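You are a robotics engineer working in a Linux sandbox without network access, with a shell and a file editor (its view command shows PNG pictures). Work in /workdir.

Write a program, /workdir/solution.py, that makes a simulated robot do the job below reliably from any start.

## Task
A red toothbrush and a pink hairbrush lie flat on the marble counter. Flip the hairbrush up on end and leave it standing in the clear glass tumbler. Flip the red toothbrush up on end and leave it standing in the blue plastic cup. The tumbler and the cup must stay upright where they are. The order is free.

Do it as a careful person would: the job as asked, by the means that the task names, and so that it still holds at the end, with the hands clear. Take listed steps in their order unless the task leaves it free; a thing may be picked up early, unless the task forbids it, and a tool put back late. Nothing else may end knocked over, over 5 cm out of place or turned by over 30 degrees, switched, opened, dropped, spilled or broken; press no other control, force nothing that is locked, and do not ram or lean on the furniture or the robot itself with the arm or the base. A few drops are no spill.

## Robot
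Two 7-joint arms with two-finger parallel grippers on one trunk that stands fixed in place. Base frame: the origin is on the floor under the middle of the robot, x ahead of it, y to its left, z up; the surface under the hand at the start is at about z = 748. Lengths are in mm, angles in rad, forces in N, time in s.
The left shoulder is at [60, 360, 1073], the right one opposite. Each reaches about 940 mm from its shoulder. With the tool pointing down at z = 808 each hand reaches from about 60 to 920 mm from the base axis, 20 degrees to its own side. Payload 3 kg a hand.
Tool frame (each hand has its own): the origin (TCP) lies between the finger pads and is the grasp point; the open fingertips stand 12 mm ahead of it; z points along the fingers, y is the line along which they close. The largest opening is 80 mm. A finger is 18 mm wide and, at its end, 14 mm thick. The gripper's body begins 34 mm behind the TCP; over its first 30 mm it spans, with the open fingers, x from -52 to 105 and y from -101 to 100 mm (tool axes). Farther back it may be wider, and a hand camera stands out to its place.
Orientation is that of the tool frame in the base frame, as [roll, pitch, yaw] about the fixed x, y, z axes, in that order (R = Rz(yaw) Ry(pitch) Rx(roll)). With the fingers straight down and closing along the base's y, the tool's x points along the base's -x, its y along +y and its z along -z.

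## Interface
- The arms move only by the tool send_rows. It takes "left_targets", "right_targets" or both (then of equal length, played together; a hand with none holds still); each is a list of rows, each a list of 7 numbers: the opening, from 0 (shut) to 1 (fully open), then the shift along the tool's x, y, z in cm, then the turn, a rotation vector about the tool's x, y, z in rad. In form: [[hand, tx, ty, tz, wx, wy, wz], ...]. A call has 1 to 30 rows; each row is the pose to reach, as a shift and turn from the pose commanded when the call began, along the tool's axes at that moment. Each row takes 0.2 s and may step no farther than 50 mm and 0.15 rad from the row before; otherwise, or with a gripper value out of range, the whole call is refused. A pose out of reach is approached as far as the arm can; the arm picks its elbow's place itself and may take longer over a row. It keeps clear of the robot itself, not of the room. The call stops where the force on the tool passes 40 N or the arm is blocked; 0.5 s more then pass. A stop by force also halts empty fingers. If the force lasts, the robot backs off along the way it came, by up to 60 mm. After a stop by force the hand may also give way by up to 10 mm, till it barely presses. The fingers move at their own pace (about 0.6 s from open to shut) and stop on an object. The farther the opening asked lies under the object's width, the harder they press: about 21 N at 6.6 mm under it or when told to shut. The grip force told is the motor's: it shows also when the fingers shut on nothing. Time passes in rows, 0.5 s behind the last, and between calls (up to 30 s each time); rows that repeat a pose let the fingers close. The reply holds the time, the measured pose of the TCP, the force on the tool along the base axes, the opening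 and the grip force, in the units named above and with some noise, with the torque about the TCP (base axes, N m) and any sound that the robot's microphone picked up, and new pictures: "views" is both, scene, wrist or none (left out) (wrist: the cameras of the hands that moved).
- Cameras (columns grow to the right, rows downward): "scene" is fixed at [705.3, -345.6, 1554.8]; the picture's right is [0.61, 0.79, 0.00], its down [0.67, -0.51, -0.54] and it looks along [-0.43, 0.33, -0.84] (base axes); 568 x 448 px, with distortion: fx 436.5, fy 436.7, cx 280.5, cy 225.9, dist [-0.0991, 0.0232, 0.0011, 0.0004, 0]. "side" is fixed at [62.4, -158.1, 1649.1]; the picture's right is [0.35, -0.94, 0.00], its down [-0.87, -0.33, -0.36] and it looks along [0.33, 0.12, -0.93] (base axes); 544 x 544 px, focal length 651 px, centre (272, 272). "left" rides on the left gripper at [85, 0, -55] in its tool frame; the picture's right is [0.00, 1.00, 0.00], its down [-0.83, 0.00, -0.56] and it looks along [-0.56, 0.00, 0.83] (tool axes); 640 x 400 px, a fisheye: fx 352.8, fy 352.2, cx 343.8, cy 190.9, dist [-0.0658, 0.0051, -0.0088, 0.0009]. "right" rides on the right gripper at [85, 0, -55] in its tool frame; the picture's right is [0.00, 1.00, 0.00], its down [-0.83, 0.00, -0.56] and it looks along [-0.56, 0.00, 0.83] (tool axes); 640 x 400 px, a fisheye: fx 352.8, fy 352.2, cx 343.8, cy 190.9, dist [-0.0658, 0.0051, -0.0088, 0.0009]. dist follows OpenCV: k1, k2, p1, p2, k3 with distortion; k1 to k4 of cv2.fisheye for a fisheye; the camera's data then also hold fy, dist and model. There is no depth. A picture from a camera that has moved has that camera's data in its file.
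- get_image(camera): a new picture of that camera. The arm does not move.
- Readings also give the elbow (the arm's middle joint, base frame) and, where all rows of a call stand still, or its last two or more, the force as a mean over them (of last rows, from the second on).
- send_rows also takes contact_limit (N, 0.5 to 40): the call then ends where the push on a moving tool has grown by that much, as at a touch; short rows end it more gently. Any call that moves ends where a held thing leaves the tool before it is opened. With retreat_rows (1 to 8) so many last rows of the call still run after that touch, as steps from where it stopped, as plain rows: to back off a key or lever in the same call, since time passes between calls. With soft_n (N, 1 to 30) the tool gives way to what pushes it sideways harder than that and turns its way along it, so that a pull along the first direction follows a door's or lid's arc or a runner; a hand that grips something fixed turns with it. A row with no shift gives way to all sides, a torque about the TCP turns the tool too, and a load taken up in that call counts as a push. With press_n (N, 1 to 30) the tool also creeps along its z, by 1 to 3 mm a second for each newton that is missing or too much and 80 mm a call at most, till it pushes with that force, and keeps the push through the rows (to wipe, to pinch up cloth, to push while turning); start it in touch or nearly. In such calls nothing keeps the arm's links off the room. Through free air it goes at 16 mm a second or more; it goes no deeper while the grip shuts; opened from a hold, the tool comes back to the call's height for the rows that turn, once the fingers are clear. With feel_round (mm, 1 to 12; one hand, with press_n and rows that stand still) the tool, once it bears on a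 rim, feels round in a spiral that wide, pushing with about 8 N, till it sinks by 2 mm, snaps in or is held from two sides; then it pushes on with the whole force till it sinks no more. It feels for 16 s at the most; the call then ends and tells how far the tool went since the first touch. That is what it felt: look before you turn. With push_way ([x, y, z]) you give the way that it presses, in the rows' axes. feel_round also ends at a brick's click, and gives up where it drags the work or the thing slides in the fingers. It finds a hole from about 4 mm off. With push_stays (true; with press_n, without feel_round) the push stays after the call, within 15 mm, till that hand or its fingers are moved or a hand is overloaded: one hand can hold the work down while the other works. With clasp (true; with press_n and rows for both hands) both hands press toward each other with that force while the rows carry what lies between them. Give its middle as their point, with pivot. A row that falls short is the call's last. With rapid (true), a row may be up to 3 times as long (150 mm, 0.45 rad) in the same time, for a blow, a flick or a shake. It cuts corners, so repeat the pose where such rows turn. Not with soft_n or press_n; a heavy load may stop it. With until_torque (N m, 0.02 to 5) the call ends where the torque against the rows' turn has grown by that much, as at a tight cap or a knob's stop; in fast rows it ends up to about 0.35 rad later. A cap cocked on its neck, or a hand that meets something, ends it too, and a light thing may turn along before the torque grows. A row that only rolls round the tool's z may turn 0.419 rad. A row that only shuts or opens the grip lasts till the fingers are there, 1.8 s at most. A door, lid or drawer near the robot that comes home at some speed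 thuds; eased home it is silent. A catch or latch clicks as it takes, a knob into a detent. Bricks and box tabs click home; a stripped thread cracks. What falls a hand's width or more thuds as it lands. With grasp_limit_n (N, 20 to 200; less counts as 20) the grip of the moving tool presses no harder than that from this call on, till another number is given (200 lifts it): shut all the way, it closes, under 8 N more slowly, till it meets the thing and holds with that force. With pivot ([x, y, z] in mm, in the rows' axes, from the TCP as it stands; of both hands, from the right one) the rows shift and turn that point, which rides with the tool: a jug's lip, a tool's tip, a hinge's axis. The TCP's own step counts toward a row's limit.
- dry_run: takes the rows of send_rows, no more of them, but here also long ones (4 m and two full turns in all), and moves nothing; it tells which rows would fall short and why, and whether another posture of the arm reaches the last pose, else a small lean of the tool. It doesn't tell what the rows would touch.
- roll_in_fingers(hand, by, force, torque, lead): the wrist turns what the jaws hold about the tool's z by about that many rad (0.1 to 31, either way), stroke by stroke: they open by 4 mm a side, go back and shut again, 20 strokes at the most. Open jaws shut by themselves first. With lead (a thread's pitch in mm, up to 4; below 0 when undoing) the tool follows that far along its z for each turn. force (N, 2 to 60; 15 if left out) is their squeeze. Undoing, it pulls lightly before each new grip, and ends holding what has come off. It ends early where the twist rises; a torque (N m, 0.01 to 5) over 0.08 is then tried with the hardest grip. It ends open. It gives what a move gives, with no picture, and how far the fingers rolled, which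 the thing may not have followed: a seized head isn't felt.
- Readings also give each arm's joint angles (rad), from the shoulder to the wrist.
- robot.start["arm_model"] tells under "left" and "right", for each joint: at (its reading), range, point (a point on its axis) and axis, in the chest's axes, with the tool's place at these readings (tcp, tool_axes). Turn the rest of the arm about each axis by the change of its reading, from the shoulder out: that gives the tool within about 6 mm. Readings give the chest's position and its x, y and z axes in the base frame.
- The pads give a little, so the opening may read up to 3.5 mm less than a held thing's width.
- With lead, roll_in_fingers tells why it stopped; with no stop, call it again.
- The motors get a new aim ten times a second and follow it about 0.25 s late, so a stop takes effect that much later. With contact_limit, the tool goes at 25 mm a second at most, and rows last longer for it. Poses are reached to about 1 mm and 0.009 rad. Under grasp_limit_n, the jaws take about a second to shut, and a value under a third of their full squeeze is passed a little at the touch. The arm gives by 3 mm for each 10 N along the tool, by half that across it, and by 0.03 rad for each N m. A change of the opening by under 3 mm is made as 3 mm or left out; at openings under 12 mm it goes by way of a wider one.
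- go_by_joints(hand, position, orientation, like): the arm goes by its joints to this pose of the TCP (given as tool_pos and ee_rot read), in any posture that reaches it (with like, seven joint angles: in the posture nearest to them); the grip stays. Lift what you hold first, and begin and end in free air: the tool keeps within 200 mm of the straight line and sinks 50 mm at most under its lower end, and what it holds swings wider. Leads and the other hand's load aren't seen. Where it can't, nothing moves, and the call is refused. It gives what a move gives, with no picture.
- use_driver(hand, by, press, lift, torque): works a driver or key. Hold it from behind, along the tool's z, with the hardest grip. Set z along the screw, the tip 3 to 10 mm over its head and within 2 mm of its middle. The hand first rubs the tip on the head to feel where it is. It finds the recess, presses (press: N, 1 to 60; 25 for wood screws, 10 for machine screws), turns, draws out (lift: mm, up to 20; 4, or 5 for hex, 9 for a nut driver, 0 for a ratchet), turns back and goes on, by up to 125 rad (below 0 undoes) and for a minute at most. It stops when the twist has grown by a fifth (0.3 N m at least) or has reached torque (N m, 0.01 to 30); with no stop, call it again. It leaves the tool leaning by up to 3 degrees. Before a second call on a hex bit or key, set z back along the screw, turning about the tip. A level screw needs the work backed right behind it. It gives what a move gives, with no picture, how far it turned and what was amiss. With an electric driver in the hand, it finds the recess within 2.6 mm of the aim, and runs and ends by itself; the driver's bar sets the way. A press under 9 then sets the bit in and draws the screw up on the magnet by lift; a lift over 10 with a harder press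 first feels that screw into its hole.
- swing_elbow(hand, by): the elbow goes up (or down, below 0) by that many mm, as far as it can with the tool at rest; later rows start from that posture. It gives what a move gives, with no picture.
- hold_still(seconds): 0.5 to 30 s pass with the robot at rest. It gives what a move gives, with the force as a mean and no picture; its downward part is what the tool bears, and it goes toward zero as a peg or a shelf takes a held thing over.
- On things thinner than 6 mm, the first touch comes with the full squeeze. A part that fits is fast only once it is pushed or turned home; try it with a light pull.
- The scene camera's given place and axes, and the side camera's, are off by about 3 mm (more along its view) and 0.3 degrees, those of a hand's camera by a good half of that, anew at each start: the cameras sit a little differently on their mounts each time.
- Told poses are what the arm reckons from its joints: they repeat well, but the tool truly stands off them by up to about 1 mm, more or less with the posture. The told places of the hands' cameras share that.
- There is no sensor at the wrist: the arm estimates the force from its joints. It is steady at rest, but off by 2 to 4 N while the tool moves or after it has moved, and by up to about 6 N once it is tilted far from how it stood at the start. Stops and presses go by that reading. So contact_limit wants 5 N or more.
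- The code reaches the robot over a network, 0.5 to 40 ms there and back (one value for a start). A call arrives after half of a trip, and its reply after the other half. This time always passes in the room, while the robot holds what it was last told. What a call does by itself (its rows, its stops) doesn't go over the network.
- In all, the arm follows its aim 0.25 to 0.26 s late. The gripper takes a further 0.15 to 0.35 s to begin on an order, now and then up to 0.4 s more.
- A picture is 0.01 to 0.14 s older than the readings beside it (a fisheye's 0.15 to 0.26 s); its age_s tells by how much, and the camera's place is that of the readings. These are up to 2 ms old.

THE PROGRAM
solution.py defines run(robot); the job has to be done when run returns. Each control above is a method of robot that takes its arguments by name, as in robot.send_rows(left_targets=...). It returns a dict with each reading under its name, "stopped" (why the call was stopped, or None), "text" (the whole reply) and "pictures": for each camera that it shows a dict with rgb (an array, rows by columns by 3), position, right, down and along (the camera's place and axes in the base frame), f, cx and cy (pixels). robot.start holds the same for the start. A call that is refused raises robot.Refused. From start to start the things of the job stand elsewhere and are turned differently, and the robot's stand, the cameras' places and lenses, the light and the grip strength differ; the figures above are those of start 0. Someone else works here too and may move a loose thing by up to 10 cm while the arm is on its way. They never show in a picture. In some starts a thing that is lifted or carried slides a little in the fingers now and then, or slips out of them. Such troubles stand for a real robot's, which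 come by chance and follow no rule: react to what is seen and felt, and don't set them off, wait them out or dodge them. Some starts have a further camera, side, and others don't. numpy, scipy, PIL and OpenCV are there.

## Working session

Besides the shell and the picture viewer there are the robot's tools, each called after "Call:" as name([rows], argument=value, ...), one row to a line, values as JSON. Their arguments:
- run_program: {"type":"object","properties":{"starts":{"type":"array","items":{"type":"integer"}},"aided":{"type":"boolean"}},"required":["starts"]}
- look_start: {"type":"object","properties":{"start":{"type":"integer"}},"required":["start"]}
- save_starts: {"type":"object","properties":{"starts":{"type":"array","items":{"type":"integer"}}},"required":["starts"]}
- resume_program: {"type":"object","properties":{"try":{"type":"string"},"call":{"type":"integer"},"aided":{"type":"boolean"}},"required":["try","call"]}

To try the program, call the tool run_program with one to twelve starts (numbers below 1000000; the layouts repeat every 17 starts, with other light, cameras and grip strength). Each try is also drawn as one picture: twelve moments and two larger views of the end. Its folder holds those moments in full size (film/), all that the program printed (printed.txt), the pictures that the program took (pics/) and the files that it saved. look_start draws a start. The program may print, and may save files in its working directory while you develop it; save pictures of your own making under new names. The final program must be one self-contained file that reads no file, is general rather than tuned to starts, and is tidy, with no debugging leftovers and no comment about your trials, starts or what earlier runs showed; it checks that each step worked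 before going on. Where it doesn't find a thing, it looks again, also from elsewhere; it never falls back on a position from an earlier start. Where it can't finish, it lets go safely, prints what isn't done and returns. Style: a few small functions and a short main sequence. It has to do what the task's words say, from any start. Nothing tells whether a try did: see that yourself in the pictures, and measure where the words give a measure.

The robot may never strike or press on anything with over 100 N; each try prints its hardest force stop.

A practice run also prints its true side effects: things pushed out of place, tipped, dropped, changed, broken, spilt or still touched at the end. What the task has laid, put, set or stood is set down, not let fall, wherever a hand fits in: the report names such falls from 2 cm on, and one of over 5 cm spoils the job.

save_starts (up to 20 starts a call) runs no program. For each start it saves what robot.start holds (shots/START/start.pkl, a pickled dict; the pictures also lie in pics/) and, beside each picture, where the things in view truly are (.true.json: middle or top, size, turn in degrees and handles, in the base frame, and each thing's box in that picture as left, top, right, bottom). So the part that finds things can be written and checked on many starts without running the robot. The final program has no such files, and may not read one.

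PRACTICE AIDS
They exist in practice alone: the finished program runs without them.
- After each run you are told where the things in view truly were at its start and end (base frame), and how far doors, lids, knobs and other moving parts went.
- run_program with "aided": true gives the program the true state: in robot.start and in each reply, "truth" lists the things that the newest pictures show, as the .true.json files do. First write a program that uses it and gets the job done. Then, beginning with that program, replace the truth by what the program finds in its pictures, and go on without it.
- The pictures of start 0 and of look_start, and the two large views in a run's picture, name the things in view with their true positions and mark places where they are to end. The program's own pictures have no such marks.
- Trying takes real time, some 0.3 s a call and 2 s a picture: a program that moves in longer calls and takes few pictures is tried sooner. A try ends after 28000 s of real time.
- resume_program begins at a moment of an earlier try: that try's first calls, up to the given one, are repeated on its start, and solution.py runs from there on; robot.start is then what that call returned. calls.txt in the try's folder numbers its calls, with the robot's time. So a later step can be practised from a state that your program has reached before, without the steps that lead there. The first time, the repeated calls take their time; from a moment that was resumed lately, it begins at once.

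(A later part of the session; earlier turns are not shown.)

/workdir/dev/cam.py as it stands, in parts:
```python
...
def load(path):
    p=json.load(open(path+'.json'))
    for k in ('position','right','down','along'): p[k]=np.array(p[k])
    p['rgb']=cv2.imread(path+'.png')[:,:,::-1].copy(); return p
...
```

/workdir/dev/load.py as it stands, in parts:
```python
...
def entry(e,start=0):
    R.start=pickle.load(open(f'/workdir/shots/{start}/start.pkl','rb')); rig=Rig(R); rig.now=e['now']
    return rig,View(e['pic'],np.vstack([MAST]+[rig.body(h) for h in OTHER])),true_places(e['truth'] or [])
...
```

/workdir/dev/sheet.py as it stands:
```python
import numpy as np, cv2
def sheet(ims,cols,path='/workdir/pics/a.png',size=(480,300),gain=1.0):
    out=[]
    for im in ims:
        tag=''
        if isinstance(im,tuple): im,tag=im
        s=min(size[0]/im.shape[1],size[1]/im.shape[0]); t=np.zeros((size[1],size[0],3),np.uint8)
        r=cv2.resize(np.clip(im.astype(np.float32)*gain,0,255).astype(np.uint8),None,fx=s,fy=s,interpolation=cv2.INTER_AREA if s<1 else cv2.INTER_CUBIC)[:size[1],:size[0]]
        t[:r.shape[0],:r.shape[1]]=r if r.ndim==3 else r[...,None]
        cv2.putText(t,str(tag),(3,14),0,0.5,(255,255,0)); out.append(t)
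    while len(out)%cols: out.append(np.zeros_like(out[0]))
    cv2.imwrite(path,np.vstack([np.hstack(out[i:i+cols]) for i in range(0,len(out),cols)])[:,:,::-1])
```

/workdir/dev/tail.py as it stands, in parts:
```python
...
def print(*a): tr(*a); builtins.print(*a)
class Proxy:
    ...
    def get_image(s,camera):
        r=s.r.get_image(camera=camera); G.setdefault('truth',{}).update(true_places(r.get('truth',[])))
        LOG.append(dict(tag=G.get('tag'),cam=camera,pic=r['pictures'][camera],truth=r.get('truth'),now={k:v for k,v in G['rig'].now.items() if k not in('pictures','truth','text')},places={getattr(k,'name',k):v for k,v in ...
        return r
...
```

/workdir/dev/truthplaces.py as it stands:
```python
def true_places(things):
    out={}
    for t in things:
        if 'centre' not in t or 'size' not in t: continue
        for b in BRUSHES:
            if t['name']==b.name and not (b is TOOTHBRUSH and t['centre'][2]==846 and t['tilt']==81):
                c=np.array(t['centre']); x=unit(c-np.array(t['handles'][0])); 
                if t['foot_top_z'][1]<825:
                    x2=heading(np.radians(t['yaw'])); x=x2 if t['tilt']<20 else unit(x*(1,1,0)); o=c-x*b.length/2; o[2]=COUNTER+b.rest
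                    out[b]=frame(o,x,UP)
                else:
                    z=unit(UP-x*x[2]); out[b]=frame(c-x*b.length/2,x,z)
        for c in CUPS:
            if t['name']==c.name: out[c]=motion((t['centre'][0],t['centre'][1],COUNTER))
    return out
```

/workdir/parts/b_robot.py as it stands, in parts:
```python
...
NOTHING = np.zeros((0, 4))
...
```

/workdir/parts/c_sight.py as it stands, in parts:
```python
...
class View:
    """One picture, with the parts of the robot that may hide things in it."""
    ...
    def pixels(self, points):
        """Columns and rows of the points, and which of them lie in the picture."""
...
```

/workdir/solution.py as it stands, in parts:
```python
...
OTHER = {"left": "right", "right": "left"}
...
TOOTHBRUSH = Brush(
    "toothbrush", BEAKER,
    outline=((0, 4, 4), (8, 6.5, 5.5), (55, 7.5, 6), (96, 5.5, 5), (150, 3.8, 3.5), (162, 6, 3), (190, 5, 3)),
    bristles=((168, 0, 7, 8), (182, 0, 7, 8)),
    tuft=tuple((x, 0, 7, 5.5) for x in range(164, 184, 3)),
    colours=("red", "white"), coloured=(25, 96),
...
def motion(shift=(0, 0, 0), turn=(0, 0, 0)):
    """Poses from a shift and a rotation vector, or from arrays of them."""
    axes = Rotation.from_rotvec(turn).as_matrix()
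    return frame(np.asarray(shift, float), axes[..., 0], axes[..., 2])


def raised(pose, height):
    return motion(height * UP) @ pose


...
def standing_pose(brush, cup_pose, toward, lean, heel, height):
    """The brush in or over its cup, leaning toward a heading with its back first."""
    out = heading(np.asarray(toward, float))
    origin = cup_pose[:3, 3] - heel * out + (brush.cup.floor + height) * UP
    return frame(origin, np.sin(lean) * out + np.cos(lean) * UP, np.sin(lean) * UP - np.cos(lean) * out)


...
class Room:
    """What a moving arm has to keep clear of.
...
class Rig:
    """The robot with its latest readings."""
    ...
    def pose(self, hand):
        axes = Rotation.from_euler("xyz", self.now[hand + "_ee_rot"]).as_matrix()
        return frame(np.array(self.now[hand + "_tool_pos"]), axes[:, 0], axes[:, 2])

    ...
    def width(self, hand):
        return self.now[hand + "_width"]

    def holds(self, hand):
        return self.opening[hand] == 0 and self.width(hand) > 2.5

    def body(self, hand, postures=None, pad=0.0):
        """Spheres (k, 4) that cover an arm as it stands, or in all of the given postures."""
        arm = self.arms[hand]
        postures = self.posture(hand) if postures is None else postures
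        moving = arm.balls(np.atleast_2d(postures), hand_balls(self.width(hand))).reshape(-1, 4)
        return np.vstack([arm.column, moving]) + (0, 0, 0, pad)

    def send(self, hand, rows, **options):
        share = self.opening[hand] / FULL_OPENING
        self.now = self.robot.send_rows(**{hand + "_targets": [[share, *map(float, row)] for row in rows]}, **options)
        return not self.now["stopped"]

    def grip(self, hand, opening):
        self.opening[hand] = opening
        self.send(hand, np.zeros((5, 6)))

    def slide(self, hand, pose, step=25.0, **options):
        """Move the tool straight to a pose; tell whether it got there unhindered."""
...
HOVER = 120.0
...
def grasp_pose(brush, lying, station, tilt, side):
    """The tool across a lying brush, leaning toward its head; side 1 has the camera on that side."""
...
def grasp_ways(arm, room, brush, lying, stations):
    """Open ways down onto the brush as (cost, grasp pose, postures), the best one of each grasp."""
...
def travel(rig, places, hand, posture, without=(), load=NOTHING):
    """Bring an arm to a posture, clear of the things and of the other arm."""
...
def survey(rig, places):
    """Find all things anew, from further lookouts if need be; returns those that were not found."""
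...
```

Call:
run_program(starts=[5], aided=true)

```text
start 5: the program ran to its end; ended at 101 s after 82 calls; force stops 6, the hardest at 90 N; side effects: none; picture: runs/016_start5/film.png
truly, at the start (base frame, mm): hairbrush middle [434.0, 494.0, 768.0], turned 99.0 degrees; tumbler top [273.0, 0.0, 760.0], turned -13.0 degrees; toothbrush middle [358.0, -212.0, 756.0], turned -63.0 degrees; beaker top [391.0, -53.0, 752.0], turned -17.0 degrees; plastic cup middle [391.0, -53.0, 798.0], turned -17.0 degrees; bar of soap middle [785.0, -200.0, 772.0], turned -81.0 degrees; lid middle [895.0, -185.0, 949.0], turned -80.0 degrees; soap pump bottle pump middle [897.0, -61.0, 906.0], slid to -0.0 (shut 0.0, open 13.0); soap dish middle [785.0, -200.0, 760.0], turned -85.0 degrees; mouthwash bottle middle [895.0, -185.0, 854.0], turned -80.0 degrees; soap pump bottle middle [900.0, -70.0, 816.0], turned -75.0 degrees; sponge middle [798.0, -337.0, 764.0]; top vanity drawer middle [498.0, -283.0, 653.0], slid to 0.0 (shut 0.0, open 575.0); tap lever middle [848.0, 497.0, 844.0], turned to -0.0 degrees (shut 0.0, open 40.0); tumbler middle [273.0, 0.0, 794.0], turned -13.0 degrees; blue cloth middle [609.0, -434.0, 749.0], its own corners [[462.0, -579.0, 749.0], [743.0, -581.0, 749.0], [751.0, -298.0, 749.0], [469.0, -295.0, 749.0]], 100% lying open
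truly, at the end (base frame, mm): hairbrush middle [434.0, 494.0, 768.0], turned 99.0 degrees; tumbler top [273.0, 0.0, 760.0], turned -13.0 degrees; toothbrush middle [389.0, -267.0, 756.0], turned -65.0 degrees; beaker top [391.0, -53.0, 752.0], turned -17.0 degrees; plastic cup middle [391.0, -53.0, 798.0], turned -17.0 degrees; top vanity drawer middle [498.0, -283.0, 653.0], slid to 0.0 (shut 0.0, open 575.0); tumbler middle [273.0, 0.0, 794.0], turned -13.0 degrees; blue cloth middle [609.0, -434.0, 749.0], its own corners [[462.0, -579.0, 749.0], [743.0, -581.0, 749.0], [751.0, -298.0, 749.0], [469.0, -295.0, 749.0]], 100% lying open; second vanity drawer middle [498.0, -283.0, 538.0], slid to 0.0 (shut 0.0, open 575.0); bar of soap middle [785.0, -200.0, 772.0], turned -81.0 degrees; sponge middle [798.0, -337.0, 764.0]; soap dish middle [785.0, -200.0, 760.0], turned -85.0 degrees; third vanity drawer middle [498.0, -283.0, 423.0], slid to 0.0 (shut 0.0, open 575.0); nail brush middle [778.0, -542.0, 765.0], turned -88.0 degrees
truly, parts that move: soap pump bottle pump slides from 0 (shut) to 13 (open) mm: -0 at the start, -0 to -0 on the way, -0 at the end; top vanity drawer slides from 0 (shut) to 575 (open) mm: 0 at the start, 0 to 0 on the way, 0 at the end; tap lever turns from 0 (shut) to 40 (open) degrees: -0 at the start, -0 to -0 on the way, -0 at the end; second vanity drawer slides from 0 (shut) to 575 (open) mm: 0 at the start, 0 to 0 on the way, 0 at the end; third vanity drawer slides from 0 (shut) to 575 (open) mm: 0 at the start, 0 to 0 on the way, 0 at the end
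0 gap 3 dz 2.2 [0.5, -0.5, 1.6] None
0 gap 1 dz 1.3 [-0.4, -0.9, 1.6] None
w 7.6 [-0.2, -0.8, 1.6]
w 7.6 None
[[ 4.300e-01 -9.000e-01  0.000e+00  3.779e+02]
 [-9.000e-01 -4.300e-01 -0.000e+00 -2.524e+02]
 [ 0.000e+00 -0.000e+00 -1.000e+00  8.812e+02]] [{'name': 'toothbrush', 'centre': [358.0, -211.0, 876.0], 'size': [190.0, 15.0, 17.0], 'yaw': -64.0, 'tilt': 1, 'foot_top_z': [867.0, 885.0], 'handles': [[342.0, -177.0, 872.0]]}]
0 gap 3 dz 2.7 [-0.3, -0.9, 1.3] None
0 gap 2 dz 1.7 [-0.7, -0.7, 1.0] None
0 gap 1 dz 1.5 [-0.4, -1.0, 2.2] None
0 gap 0 dz 0.3 [-0.3, -0.6, 4.3] None
0 gap -1 dz 0.3 [-1.2, -2.2, 8.3] None
w 7.2 [-0.3, -0.2, 0.1]
w 0.0 stopped in row 3 (right hand): the held thing left the tool; the commanded pose is now the measured one
[[ 4.300e-01 -9.000e-01  0.000e+00  3.773e+02]
 [-9.000e-01 -4.300e-01  0.000e+00 -2.474e+02]
 [-0.000e+00 -1.000e-02 -1.000e+00  8.078e+02]] [{'name': 'toothbrush', 'centre': [359.0, -211.0, 756.0], 'size': [190.0, 15.0, 17.0], 'yaw': -64.0, 'tilt': 11, 'foot_top_z': [747.0, 766.0], 'handles': [[343.0, -176.0, 752.0]]}]
10 gap 3 dz 3.5 [-0.1, -0.8, 1.1] None
10 gap 2 dz 1.6 [0.8, 0.4, 1.5] None
10 gap 1 dz 0.7 [0.5, 0.5, 1.4] None
10 gap 0 dz 0.7 [0.8, 0.3, 0.9] None
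10 gap -1 dz 0.4 [-0.5, 0.6, 6.6] None
w 7.2 [-0.9, -0.6, 6.6]
w 0.0 stopped in row 6 (right hand): the held thing left the tool; the commanded pose is now the measured one
[[ 4.200e-01 -9.100e-01 -7.000e-02  3.796e+02]
 [-8.900e-01 -4.200e-01  1.600e-01 -2.479e+02]
 [-1.700e-01 -0.000e+00 -9.800e-01  8.825e+02]] [{'name': 'toothbrush', 'centre': [387.0, -267.0, 756.0], 'size': [190.0, 15.0, 17.0], 'yaw': -63.0, 'tilt': 11, 'foot_top_z': [747.0, 766.0], 'handles': [[370.0, -233.0, 752.0]]}]
20 gap 3 dz 3.2 [1.2, -1.2, 0.4] None
20 gap 2 dz 2.4 [1.3, -0.6, 0.4] None
20 gap 1 dz 0.7 [1.1, 0.2, 0.5] None
20 gap 0 dz 0.4 [1.8, 0.1, 2.3] None
20 gap -1 dz 0.3 [0.0, 1.4, 7.8] None
w 6.8 [-0.2, -0.8, 0.9]
w 0.0 None
[[ 4.100e-01 -9.000e-01 -1.500e-01  4.067e+02]
 [-8.500e-01 -4.400e-01  3.000e-01 -3.057e+02]
 [-3.400e-01  0.000e+00 -9.400e-01  8.835e+02]] [{'name': 'toothbrush', 'centre': [387.0, -268.0, 756.0], 'size': [190.0, 15.0, 17.0], 'yaw': -65.0, 'tilt': 11, 'foot_top_z': [747.0, 766.0], 'handles': [[372.0, -233.0, 752.0]]}]
```

```bash
cd /workdir && export OMP_NUM_THREADS=1 OPENBLAS_NUM_THREADS=1; cat > dev/t.py <<'E'
exec(open('/workdir/dev/load.py').read())
P=pickle.load(open('runs/016_start5/o.pkl','rb')); ims=[]
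for a,b,T,t in P[:1]+P[3:]:
    for p,r in ((a,50),(b,100)):
        v=View(p,NOTHING); u,w,_=v.pixels(T[None,:3,3]); u,w=float(u[0]),float(w[0])
        M=np.array([[300/r,0,300-u*300/r],[0,300/r,250-w*300/r]],np.float32)
        ims.append(cv2.warpAffine(p['rgb'],M,(600,500),flags=cv2.INTER_CUBIC))
sheet(ims,2,size=(600,500),gain=2)
E
python dev/t.py; cat runs/016_start5/calls.txt | tail -60 | awk '{printf "%s %s %s; ",$1,$2,$4}'
```

```text
23 37.6 send_rows; 24 39.5 send_rows; 25 40.9 send_rows; 26 40.9 get_image; 27 42.1 send_rows; 28 43.2 send_rows; 29 44.3 send_rows; 30 45.3 send_rows; 31 46.4 send_rows; 32 47.4 send_rows; 33 48.5 send_rows; 34 49.5 send_rows; 35 50.6 send_rows; 36 51.5 send_rows; 37 52.7 send_rows; 38 54.1 send_rows; 39 55.1 send_rows; 40 55.2 get_image; 41 55.2 get_image; 42 56.4 send_rows; 43 58.6 send_rows; 44 59.9 send_rows; 45 59.9 get_image; 46 61.4 send_rows; 47 62.4 send_rows; 48 63.6 send_rows; 49 64.5 send_rows; 50 65.7 send_rows; 51 66.6 send_rows; 52 67.7 send_rows; 53 68.7 send_rows; 54 69.8 send_rows; 55 70.8 send_rows; 56 71.9 send_rows; 57 73.0 send_rows; 58 75.1 send_rows; 59 75.1 get_image; 60 75.1 get_image; 61 77.3 send_rows; 62 79.5 send_rows; 63 80.8 send_rows; 64 80.8 get_image; 65 82.4 send_rows; 66 83.5 send_rows; 67 84.6 send_rows; 68 85.6 send_rows; 69 86.7 send_rows; 70 87.7 send_rows; 71 88.8 send_rows; 72 89.8 send_rows; 73 90.9 send_rows; 74 91.8 send_rows; 75 93.0 send_rows; 76 94.0 send_rows; 77 95.8 send_rows; 78 95.8 get_image; 79 95.9 get_image; 80 97.7 send_rows; 81 99.9 send_rows; 82 101.2 send_rows; 
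```

View /workdir/pics/a.png

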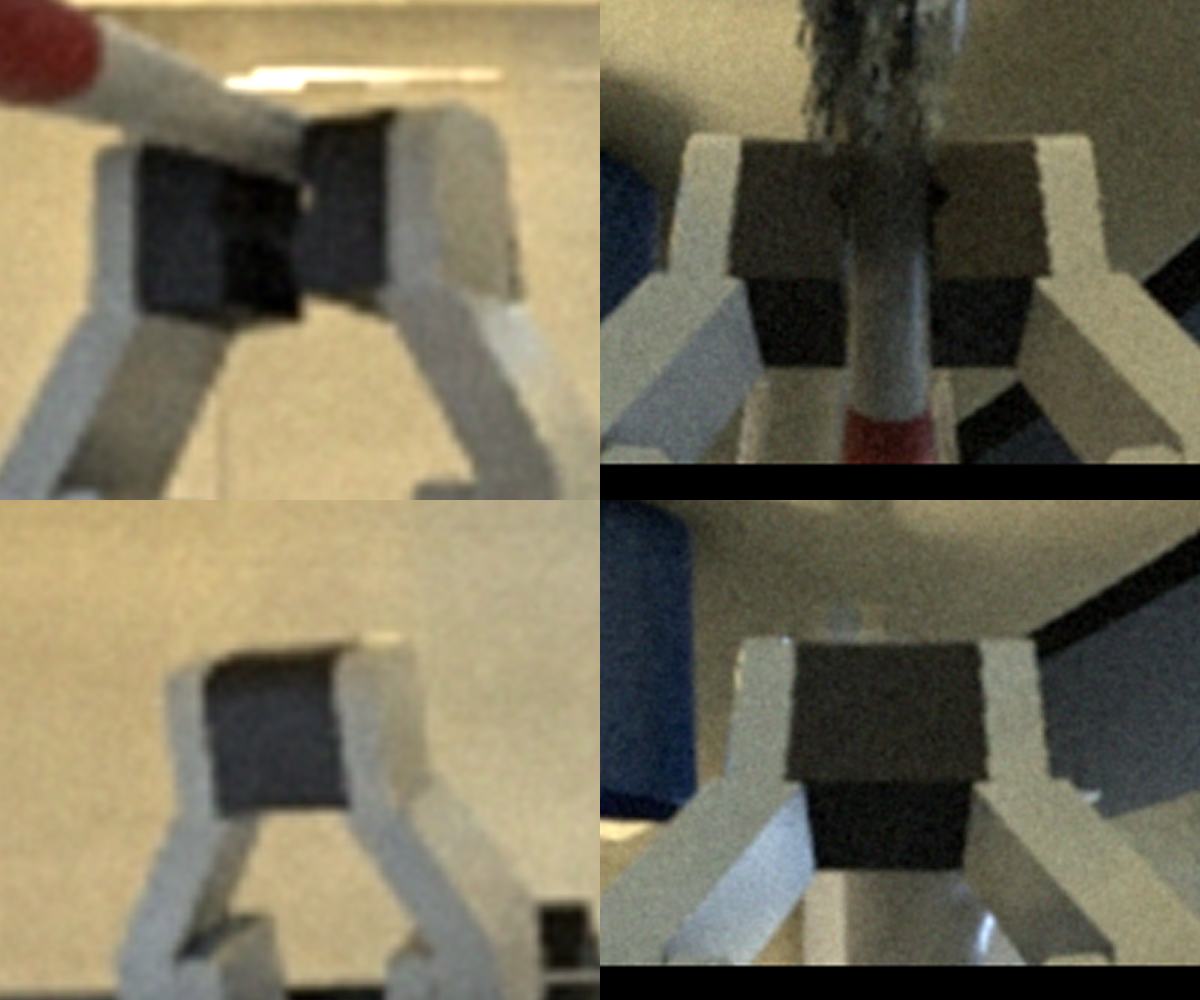

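```bash
cd /workdir && for r in runs/01[234]_start*; do echo -n "${r#runs/}: "; grep -E 'PLAN|pick None|left the tool; the c|held m' $r/trace.txt | grep -v Setback | awk '/PLAN/{printf " || %s%s t%s d%s", substr($3,1,1),substr($5,1,2),$11,$9} /pick None/{printf " w%s",$5} /left the tool/{printf " DROP"} /held m/{gsub(/.*deg \[/,""); gsub(/\].*/,""); printf " (%s)",$2}' | sed -E 's/(\|\| hst t-0 d168 ){3,}/.../' | cut -c1-330; echo; done
```

```text
012_start0:  ...|| hst t-0 d168

012_start13:  || tst t20 d142 w7.0 DROP || tst t20 d142 w6.6 DROP || tst t20 d142 w7.3 DROP || tst t20 d142 || tst t20 d142 w7.0 (-4.4) (-4.4) ...|| hst t-0 d168

012_start3:  || tst t20 d142 w7.0 (0.) (-1.2)

013_start0:  || hst t-0 d168 w67.5 || hst t8 d170 w67.5 || hst t-0 d168 w67.5 (-0.7) || hst t-8 d166 w67.5 (-1.1) (0.5) || tsh t10 d87 w11.8 || tst t10 d140 w7.7 (1.5) (2.)

013_start16:  || tst t0 d128 w8.2 DROP || tst t20 d142 w8.2 (-0.7) (-0.9) || hst t-0 d168 w67.3 DROP || hst t-0 d168 w67.3 (-3.) (-0.6)

013_start3:  || tst t20 d142 w6.8 (0.4) (-1.1) || hsh t-0 d55 w28.6 || hst t-0 d168 w67.3 (-0.9) (0.1)

013_start8:  || tst t10 d130 w7.8 (-0.8) (-0.1) || hst t-8 d166 w67.5 (-2.9) (2.5)

014_start1:  || tst t20 d142 w6.8 (0.1) (-1.6) || hst t-0 d168 w67.3 (0.3) (-0.2)

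014_start10:  || tst t0 d128 w8.0 (1.7) (1.3) (-1.1) (-0.5) || hst t-0 d168 w67.4 (-4.8) (-1.2)

014_start11:  || hst t-0 d168 w67.3 || hst t-0 d168 w67.3 (0.1) (-0.8) || tsh t10 d27 w13.8 || tst t20 d142 w7.0 (0.5) (-1.)

014_start12:  || tst t20 d142 || tst t0 d128 w7.9 DROP || tst t10 d130 w7.4 DROP || tst t10 d140 w7.4 (-4.1) (-1.2) || hst t-0 d168 w67.3 (-4.9) (-0.1)

014_start14:  || tst t10 d130 w7.1 (-0.1) (-4.2) (3.5) (-5.4) || hst t-0 d168 w67.3 (-0.8) (-0.1)

014_start15:  || tst t20 d142 w7.4 (-0.6) (-0.7) || hst t-0 d168 w67.1 (-0.2) (-0.7)

014_start2:  || hst t-0 d168 w67.4 (-4.5) (0.6) || tst t10 d140 w7.8 DROP || tst t20 d142 w6.6 DROP || tst t20 d142 w6.8 DROP || tst t10 d140 w7.2 (-8.1) (-0.2)

014_start4:  || tst t20 d132 w7.2 (0.1) (-1.7) DROP || tst t10 d140 w7.7 || hst t8 d170 w67.4 DROP || hst t16 d171 w67.2 (-1.4) (1.1)

014_start5:  || tst t30 d144 w6.5 (0.2) (0.7) || hst t-0 d168 w67.3 (-6.) (-0.)

014_start6:  || tst t30 d144 || tst t10 d140 || tst t10 d140 w7.0 (-0.9) (-1.5) || hst t-0 d168 w67.2 (0.5) (-0.6) (2.1) (-1.)

014_start7:  || tst t10 d140 || tst t30 d144 w10.1 (-0.9) (1.) || hst t-0 d168 w67.3 (0.3) (1.)

014_start9:  || tst t10 d140 w7.5 (-5.9) (-3.4) || hst t-0 d168 w67.3 DROP || hst t8 d170 w67.3 (-1.6) (0.6)
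```

```bash
cd /workdir && cat > dev/depthtest.py <<'E'
def run(robot):
    rig=Rig(robot); places={}; survey(rig,places); b=TOOTHBRUSH
    cand=[]
    for h,arm in rig.arms.items():
        cand+=[(*w,h) for w in grasp_ways(arm,Room(places,[b],rig.body(OTHER[h],pad=40)),b,places[b],(138,))[:1]]
    _,grasp,track,h=min(cand,key=lambda w:w[0]); home=places[b].copy()
    side=np.sign(grasp[:3,0]@places[b][:3,0])
    rig.grip(h,b.opening); travel(rig,places,h,track[0])
    def tru():
        T=[t for t in robot.get_image(camera=h)['truth'] if t['name']=='toothbrush' and t['centre'][0]<800 and t['centre'][2]!=846]
        return T[0] if T else None
    tests=[(138,0,-0.5),(174,0,1),(138,0,1),(60,0,1),(138,10,-0.5),(166,0,0.5)]*3
    for st,tilt,gap in tests:
        for rep in range(3):
            t=tru()
            if t is None: print('lost'); return
            P=true_places([t])[b]; g=raised(grasp_pose(b,P,st,tilt,side),gap-1)
            rig.slide(h,raised(g,45),step=20)
            if rep==0 and st==138 and gap<0 and tilt==0: continue
            break
        rig.slide(h,raised(g,8),step=15); rig.slide(h,g,contact_limit=12); z=rig.pose(h)[2,3]-g[2,3]+gap; f=rig.now[h+'_ft_force'][2]
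        rig.grip(h,0); w0=rig.width(h); T0=rig.pose(h); msg='st %d tilt %d gap %.1f: z %.1f f %.0f->%.0f w %.1f roll0 %d'%(st,tilt,gap,z,f,rig.now[h+'_ft_force'][2],w0,t['tilt'])
        g2=raised(grasp_pose(b,home,st,tilt,side),gap-1)
        rig.slide(h,raised(g,HOVER))
        if rig.holds(h):
            t=tru(); P2=np.array(t['centre']); hd=np.array(t['handles'][0]); lift=rig.pose(h)[2,3]-T0[2,3]
            msg+=' w %.1f dz %.0f %.0f tilt %d'%(rig.width(h),P2[2]-756-lift,hd[2]-752-lift,t['tilt'])
            rig.slide(h,raised(g2,45))
            if rig.holds(h): rig.slide(h,raised(g2,3),contact_limit=8)
            if not rig.holds(h): msg+=' DROP on the way down'
        else: msg+=' DROP at %.0f'%(rig.pose(h)[2,3]-T0[2,3])
        print(msg); rig.grip(h,b.opening); rig.slide(h,raised(g2,110))
E
cat parts/*.py dev/truthplaces.py dev/depthtest.py > solution.py; python -m py_compile solution.py
```

```text
(no output)
```

Call:
run_program(starts=[1,13], aided=true)

```text
start 1: the program ran to its end; ended at 288 s after 213 calls; force stops 1, the hardest at 40 N; side effects: none; picture: runs/017_start1/film.png
truly, at the start (base frame, mm): hairbrush middle [342.0, 251.0, 768.0], turned -91.0 degrees; tumbler top [462.0, 90.0, 760.0], turned 136.0 degrees; toothbrush middle [266.0, 88.0, 756.0], turned -97.0 degrees; beaker top [377.0, -112.0, 752.0], turned -169.0 degrees; plastic cup middle [377.0, -112.0, 798.0], turned -169.0 degrees; bar of soap middle [785.0, -200.0, 772.0], turned -81.0 degrees; lid middle [895.0, -185.0, 949.0], turned -80.0 degrees; tumbler middle [462.0, 90.0, 794.0], turned 136.0 degrees; soap dish middle [785.0, -200.0, 760.0], turned -85.0 degrees; tap lever middle [848.0, 497.0, 844.0], turned to -0.0 degrees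 (shut 0.0, open 40.0); soap pump bottle pump middle [897.0, -61.0, 906.0], slid to -0.0 (shut 0.0, open 13.0); tap temperature dial middle [867.0, 496.0, 836.0], turned to 0.0 degrees (shut 0.0, open 90.0); top vanity drawer middle [498.0, -283.0, 653.0], slid to 0.0 (shut 0.0, open 575.0); blue cloth middle [609.0, -434.0, 749.0], its own corners [[462.0, -579.0, 749.0], [743.0, -581.0, 749.0], [751.0, -298.0, 749.0], [469.0, -295.0, 749.0]], 100% lying open; mouthwash bottle middle [895.0, -185.0, 854.0], turned -80.0 degrees; sponge middle [798.0, -337.0, 764.0]
truly, at the end (base frame, mm): hairbrush middle [342.0, 251.0, 768.0], turned -91.0 degrees; tumbler top [462.0, 90.0, 760.0], turned 136.0 degrees; toothbrush middle [265.0, 89.0, 756.0], turned -98.0 degrees; beaker top [377.0, -112.0, 752.0], turned -169.0 degrees; plastic cup middle [377.0, -112.0, 798.0], turned -169.0 degrees; tumbler middle [462.0, 90.0, 794.0], turned 136.0 degrees; top vanity drawer middle [498.0, -283.0, 653.0], slid to 0.0 (shut 0.0, open 575.0)
truly, parts that move: tap lever turns from 0 (shut) to 40 (open) degrees: -0 at the start, -0 to -0 on the way, -0 at the end; soap pump bottle pump slides from 0 (shut) to 13 (open) mm: -0 at the start, -0 to -0 on the way, -0 at the end; tap temperature dial turns from 0 (shut) to 90 (open) degrees: 0 at the start, 0 to 0 on the way, 0 at the end; top vanity drawer slides from 0 (shut) to 575 (open) mm: 0 at the start, 0 to 0 on the way, 0 at the end; second vanity drawer slides from 0 (shut) to 575 (open) mm: 0 at the start, 0 to 0 on the way, 0 at the end
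st 138 tilt 0 gap -0.5: z 0.3 f 5->3 w 7.2 roll0 0 w 7.2 dz -0 -0 tilt 1
st 174 tilt 0 gap 1.0: z 1.1 f -0->-0 w 11.9 roll0 0 w 11.9 dz -0 -0 tilt 1
st 138 tilt 0 gap 1.0: z 1.4 f 2->2 w 7.6 roll0 0 w 7.6 dz 1 1 tilt 0
st 60 tilt 0 gap 1.0: z 1.4 f 1->1 w 14.0 roll0 0 w 14.0 dz 0 0 tilt 0
st 138 tilt 10 gap -0.5: z 0.1 f 5->4 w 7.6 roll0 0 w 7.6 dz 1 -0 tilt 1
st 166 tilt 0 gap 0.5: z 0.1 f 0->-0 w 11.9 roll0 11 w 11.9 dz 1 1 tilt 10
st 138 tilt 0 gap -0.5: z 0.2 f 2->0 w 7.6 roll0 11 w 7.6 dz 0 0 tilt 10
st 174 tilt 0 gap 1.0: z 1.7 f 2->2 w 11.9 roll0 0 w 11.9 dz -0 -0 tilt 1
st 138 tilt 0 gap 1.0: z 0.1 f 2->0 w 7.6 roll0 0 w 7.6 dz 1 1 tilt 1
st 60 tilt 0 gap 1.0: z 1.2 f 1->1 w 14.0 roll0 0 w 14.0 dz 1 -0 tilt 0
st 138 tilt 10 gap -0.5: z 0.0 f 2->4 w 7.6 roll0 0 w 7.6 dz -0 -0 tilt 2
st 166 tilt 0 gap 0.5: z 0.3 f 2->-0 w 11.9 roll0 0 w 11.9 dz 0 -0 tilt 0
st 138 tilt 0 gap -0.5: z 0.5 f 2->2 w 7.6 roll0 0 w 7.6 dz 0 0 tilt 1
st 174 tilt 0 gap 1.0: z 1.2 f 1->1 w 11.9 roll0 0 w 11.9 dz 0 -1 tilt 1
st 138 tilt 0 gap 1.0: z 0.4 f 0->0 w 7.6 roll0 0 w 7.6 dz 0 0 tilt 0
st 60 tilt 0 gap 1.0: z 1.3 f 2->2 w 14.0 roll0 11 w 14.0 dz 0 0 tilt 10
st 138 tilt 10 gap -0.5: z 0.2 f 3->0 w 7.6 roll0 11 w 7.6 dz 0 0 tilt 10
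st 166 tilt 0 gap 0.5: z 1.0 f 1->1 w 12.2 roll0 11 w 12.2 dz 1 1 tilt 11

start 13: the program ran to its end; ended at 257 s after 192 calls; force stops 2, the hardest at 40 N; side effects: none; picture: runs/017_start13/film.png
truly, at the start (base frame, mm): hairbrush middle [499.0, 354.0, 768.0], turned 34.0 degrees; tumbler top [539.0, 95.0, 760.0], turned -2.0 degrees; toothbrush middle [445.0, -309.0, 756.0], turned -55.0 degrees; beaker top [408.0, -47.0, 752.0], turned 97.0 degrees; tumbler middle [539.0, 95.0, 794.0], turned -2.0 degrees; plastic cup middle [408.0, -47.0, 798.0], turned 97.0 degrees; blue cloth middle [709.0, -384.0, 749.0], its own corners [[562.0, -529.0, 749.0], [843.0, -531.0, 749.0], [851.0, -248.0, 749.0], [569.0, -245.0, 749.0]], 100% lying open; top vanity drawer middle [598.0, -233.0, 653.0], slid to 0.0 (shut 0.0, open 575.0); bar of soap middle [885.0, -150.0, 772.0], turned -81.0 degrees; soap dish middle [885.0, -150.0, 760.0], turned -85.0 degrees; lid middle [995.0, -135.0, 949.0], turned -80.0 degrees; sponge middle [898.0, -287.0, 764.0]
truly, at the end (base frame, mm): hairbrush middle [499.0, 354.0, 768.0], turned 34.0 degrees; tumbler top [539.0, 95.0, 760.0], turned -2.0 degrees; toothbrush middle [444.0, -315.0, 756.0], turned -55.0 degrees; beaker top [408.0, -47.0, 752.0], turned 97.0 degrees; blue cloth middle [709.0, -384.0, 749.0], its own corners [[562.0, -529.0, 749.0], [843.0, -531.0, 749.0], [851.0, -248.0, 749.0], [569.0, -245.0, 749.0]], 100% lying open; top vanity drawer middle [598.0, -233.0, 653.0], slid to 0.0 (shut 0.0, open 575.0); plastic cup middle [408.0, -47.0, 798.0], turned 97.0 degrees; second vanity drawer middle [598.0, -233.0, 538.0], slid to 0.0 (shut 0.0, open 575.0); nail brush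 middle [878.0, -492.0, 765.0], turned -88.0 degrees; sponge middle [898.0, -287.0, 764.0]
truly, parts that move: top vanity drawer slides from 0 (shut) to 575 (open) mm: 0 at the start, 0 to 0 on the way, 0 at the end; second vanity drawer slides from 0 (shut) to 575 (open) mm: 0 at the start, 0 to 0 on the way, 0 at the end; third vanity drawer slides from 0 (shut) to 575 (open) mm: 0 at the start, 0 to 0 on the way, 0 at the end
st 138 tilt 0 gap -0.5: z 0.4 f 1->1 w 7.3 roll0 1 w 7.3 dz -0 -0 tilt 1 DROP on the way down
st 174 tilt 0 gap 1.0: z 1.3 f 3->2 w 11.5 roll0 0 DROP at 86
st 138 tilt 0 gap 1.0: z 1.3 f 2->2 w 7.3 roll0 11 w 7.3 dz 1 1 tilt 11
st 60 tilt 0 gap 1.0: z 0.5 f 1->1 w 14.0 roll0 0 w 14.0 dz 0 0 tilt 1
st 138 tilt 10 gap -0.5: z 0.1 f 2->1 w 7.3 roll0 0 w 7.3 dz -1 -2 tilt 5
st 166 tilt 0 gap 0.5: z 0.8 f 1->1 w 11.9 roll0 0 DROP at 120
st 138 tilt 0 gap -0.5: z 0.4 f 3->2 w 7.3 roll0 11 w 7.3 dz 0 0 tilt 10
st 174 tilt 0 gap 1.0: z 1.6 f 0->1 w 11.5 roll0 11 w 11.5 dz 0 -1 tilt 11
st 138 tilt 0 gap 1.0: z 1.0 f -0->-0 w 7.3 roll0 11 w 7.3 dz 0 -1 tilt 10
st 60 tilt 0 gap 1.0: z 0.8 f 1->1 w 14.0 roll0 0 DROP at 104
st 138 tilt 10 gap -0.5: z 0.2 f 4->4 w 7.3 roll0 11 DROP at 102
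st 166 tilt 0 gap 0.5: z 0.5 f 2->1 w 11.5 roll0 0 w 11.5 dz 1 -0 tilt 0
st 138 tilt 0 gap -0.5: z 0.2 f 0->0 w 7.0 roll0 0 DROP at 116
st 174 tilt 0 gap 1.0: z 1.2 f 0->-0 w 11.5 roll0 0 DROP at 86
st 138 tilt 0 gap 1.0: z 1.5 f 0->0 w 7.0 roll0 0 DROP at 120
st 60 tilt 0 gap 1.0: z 1.2 f 0->0 w 14.0 roll0 11 w 14.0 dz 0 0 tilt 11
st 138 tilt 10 gap -0.5: z 0.2 f 6->4 w 7.3 roll0 11 w 7.3 dz 1 -0 tilt 11
st 166 tilt 0 gap 0.5: z 0.8 f 1->1 w 11.5 roll0 0 w 11.9 dz -1 -1 tilt 3 DROP on the way down
```

```bash
cd /workdir && cat > dev/t2.py <<'E'
def run(robot):
    import pickle
    rig=Rig.__new__(Rig); rig.robot=robot; rig.now=robot.start; rig.opening={'left':0,'right':80}
    h='left'; cup=motion((432,-102,748)); b=TOOTHBRUSH
    hold=np.array(HOLD); toward=np.radians(-144)
    def show(tag):
        T=[(t['name'][:5],t['centre'],t['tilt'],t['foot_top_z'][0]) for t in robot.get_image(camera='right')['truth'] if t['name'] in('toothbrush','plastic cup') and t['centre'][0]<600]
        print(tag,rig.now['clock'],rig.now[h+'_ft_force'],rig.width(h),rig.now['stopped'],T)
    rig.send(h,np.zeros((2,6))); show('start')
    lean=np.radians(22)
    for share,heel,height in ((0.7,11,12),(1,14,10),(1,14,7),(1,14,4),(1,14,1),(1,14,-1),(1,14,-3)):
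        rig.slide(h,standing_pose(b,cup,toward,lean*share,heel,height)@np.linalg.inv(hold),contact_limit=8); show(height)
        if not rig.holds(h): break
E
export OMP_NUM_THREADS=1 OPENBLAS_NUM_THREADS=1; python - <<'E'
exec(open('/workdir/dev/load.py').read())
L=pickle.load(open('runs/014_start4/log.pkl','rb')); e=L[13]; rig,_,_=entry(e,4)
hold=np.linalg.inv(rig.pose('left'))@e['held']; print(hold,e['places']['plastic cup'][:3,3])
open('solution.py','w').write(''.join(open(f).read() for f in sorted(glob.glob('parts/*.py')))+'\nHOLD=%r\n'%hold.tolist()+open('dev/t2.py').read())
E
```

```text
[[   0.93   -0.01   -0.36 -118.95]
 [  -0.02   -1.     -0.03    2.7 ]
 [  -0.36    0.04   -0.93   55.43]
 [   0.      0.      0.      1.  ]] [ 431.92 -100.89  748.  ]
```

Call:
resume_program(try="014_start4", call=31, aided=true)

```text
start 4: the program ran to its end; ended at 53 s after 16 calls; force stops 0; side effects: spare toothbrush is still touched; picture: runs/018_start4/film.png
truly, at the start (base frame, mm): hairbrush middle [335.0, 391.0, 768.0], turned 84.0 degrees; tumbler top [296.0, -56.0, 760.0], turned 38.0 degrees; toothbrush middle [334.0, -291.0, 756.0], turned 165.0 degrees; beaker top [434.0, -102.0, 752.0], turned 39.0 degrees; plastic cup middle [434.0, -102.0, 798.0], turned 39.0 degrees; tumbler middle [296.0, -56.0, 794.0], turned 38.0 degrees; blue cloth middle [609.0, -384.0, 749.0], its own corners [[462.0, -529.0, 749.0], [743.0, -531.0, 749.0], [751.0, -248.0, 749.0], [469.0, -245.0, 749.0]], 100% lying open; top vanity drawer middle [498.0, -233.0, 653.0], slid to 0.0 (shut 0.0, open 575.0); bar of soap middle [785.0, -150.0, 772.0], turned -81.0 degrees; soap dish middle [785.0, -150.0, 760.0], turned -85.0 degrees; sponge middle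 [798.0, -287.0, 764.0]; lid middle [895.0, -135.0, 949.0], turned -80.0 degrees; mouthwash bottle middle [895.0, -135.0, 854.0], turned -80.0 degrees; spray bottle trigger middle [833.0, -467.0, 973.0], turned to -0.0 degrees (shut 0.0, open 20.0); toothbrush middle [875.0, -336.0, 846.0], turned 134.0 degrees; soap pump bottle pump middle [897.0, -11.0, 906.0], slid to -0.0 (shut 0.0, open 13.0)
truly, at the end (base frame, mm): hairbrush middle [335.0, 391.0, 768.0], turned 84.0 degrees; tumbler top [296.0, -56.0, 760.0], turned 38.0 degrees; toothbrush middle [417.0, -115.0, 838.0], turned -141.0 degrees; beaker top [434.0, -101.0, 753.0], turned 39.0 degrees; plastic cup middle [433.0, -103.0, 799.0], turned 39.0 degrees; tumbler middle [296.0, -56.0, 794.0], turned 38.0 degrees; top vanity drawer middle [498.0, -233.0, 653.0], slid to 0.0 (shut 0.0, open 575.0); blue cloth middle [609.0, -384.0, 749.0], its own corners [[462.0, -529.0, 749.0], [743.0, -531.0, 749.0], [751.0, -248.0, 749.0], [469.0, -245.0, 749.0]], 100% lying open; second vanity drawer middle [498.0, -233.0, 538.0], slid to 0.0 (shut 0.0, open 575.0); bar of soap middle [785.0, -150.0, 772.0], turned -81.0 degrees; soap dish middle [785.0, -150.0, 760.0], turned -85.0 degrees; spray bottle trigger middle [833.0, -467.0, 973.0], turned to -0.0 degrees (shut 0.0, open 20.0); sponge middle [798.0, -287.0, 764.0]
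truly, parts that move: top vanity drawer slides from 0 (shut) to 575 (open) mm: 0 at the start, 0 to 0 on the way, 0 at the end; spray bottle trigger turns from 0 (shut) to 20 (open) degrees: -0 at the start, -0 to -0 on the way, -0 at the end; soap pump bottle pump slides from 0 (shut) to 13 (open) mm: -0 at the start, -0 to -0 on the way, -0 at the end; second vanity drawer slides from 0 (shut) to 575 (open) mm: 0 at the start, 0 to 0 on the way, 0 at the end; third vanity drawer slides from 0 (shut) to 575 (open) mm: 0 at the start, 0 to 0 on the way, 0 at the end
start 44.7 [4.4, -2.0, 1.9] 7.0 None [('tooth', [426.0, -105.0, 892.0], 82, 797.0), ('plast', [434.0, -102.0, 798.0], 0, 748.0)]
12 47.0 [0.1, -1.7, -1.1] 7.0 None [('tooth', [424.0, -109.0, 854.0], 73, 760.0), ('plast', [434.0, -102.0, 798.0], 0, 748.0)]
10 48.2 [2.1, -1.4, 0.4] 7.0 None [('tooth', [418.0, -114.0, 848.0], 66, 757.0), ('plast', [434.0, -102.0, 798.0], 0, 748.0)]
7 49.2 [2.1, -1.5, 0.6] 7.0 None [('tooth', [418.0, -112.0, 845.0], 67, 755.0), ('plast', [434.0, -102.0, 798.0], 0, 748.0)]
4 50.1 [2.3, -1.4, 0.5] 6.2 None [('tooth', [417.0, -114.0, 841.0], 66, 751.0), ('plast', [434.0, -102.0, 798.0], 0, 748.0)]
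1 51.2 [2.6, -1.3, 0.5] 6.2 stopped in row 2 (left hand): the force on the tool changed by as much as was asked; the commanded pose now lies on the row's line, as far along as the tool got [('tooth', [417.0, -115.0, 841.0], 65, 751.0), ('plast', [434.0, -102.0, 798.0], 0, 748.0)]
-1 52.3 [3.1, -1.3, 0.3] 6.2 stopped in row 2 (left hand): the force on the tool changed by as much as was asked; the commanded pose now lies on the row's line, as far along as the tool got [('tooth', [418.0, -115.0, 840.0], 64, 751.0), ('plast', [434.0, -102.0, 798.0], 0, 748.0)]
-3 53.0 [1.1, -3.7, 2.5] 0.0 stopped in row 2 (left hand): the held thing left the tool; the commanded pose is now the measured one [('tooth', [417.0, -115.0, 838.0], 60, 752.0), ('plast', [433.0, -103.0, 799.0], 2, 748.0)]
```

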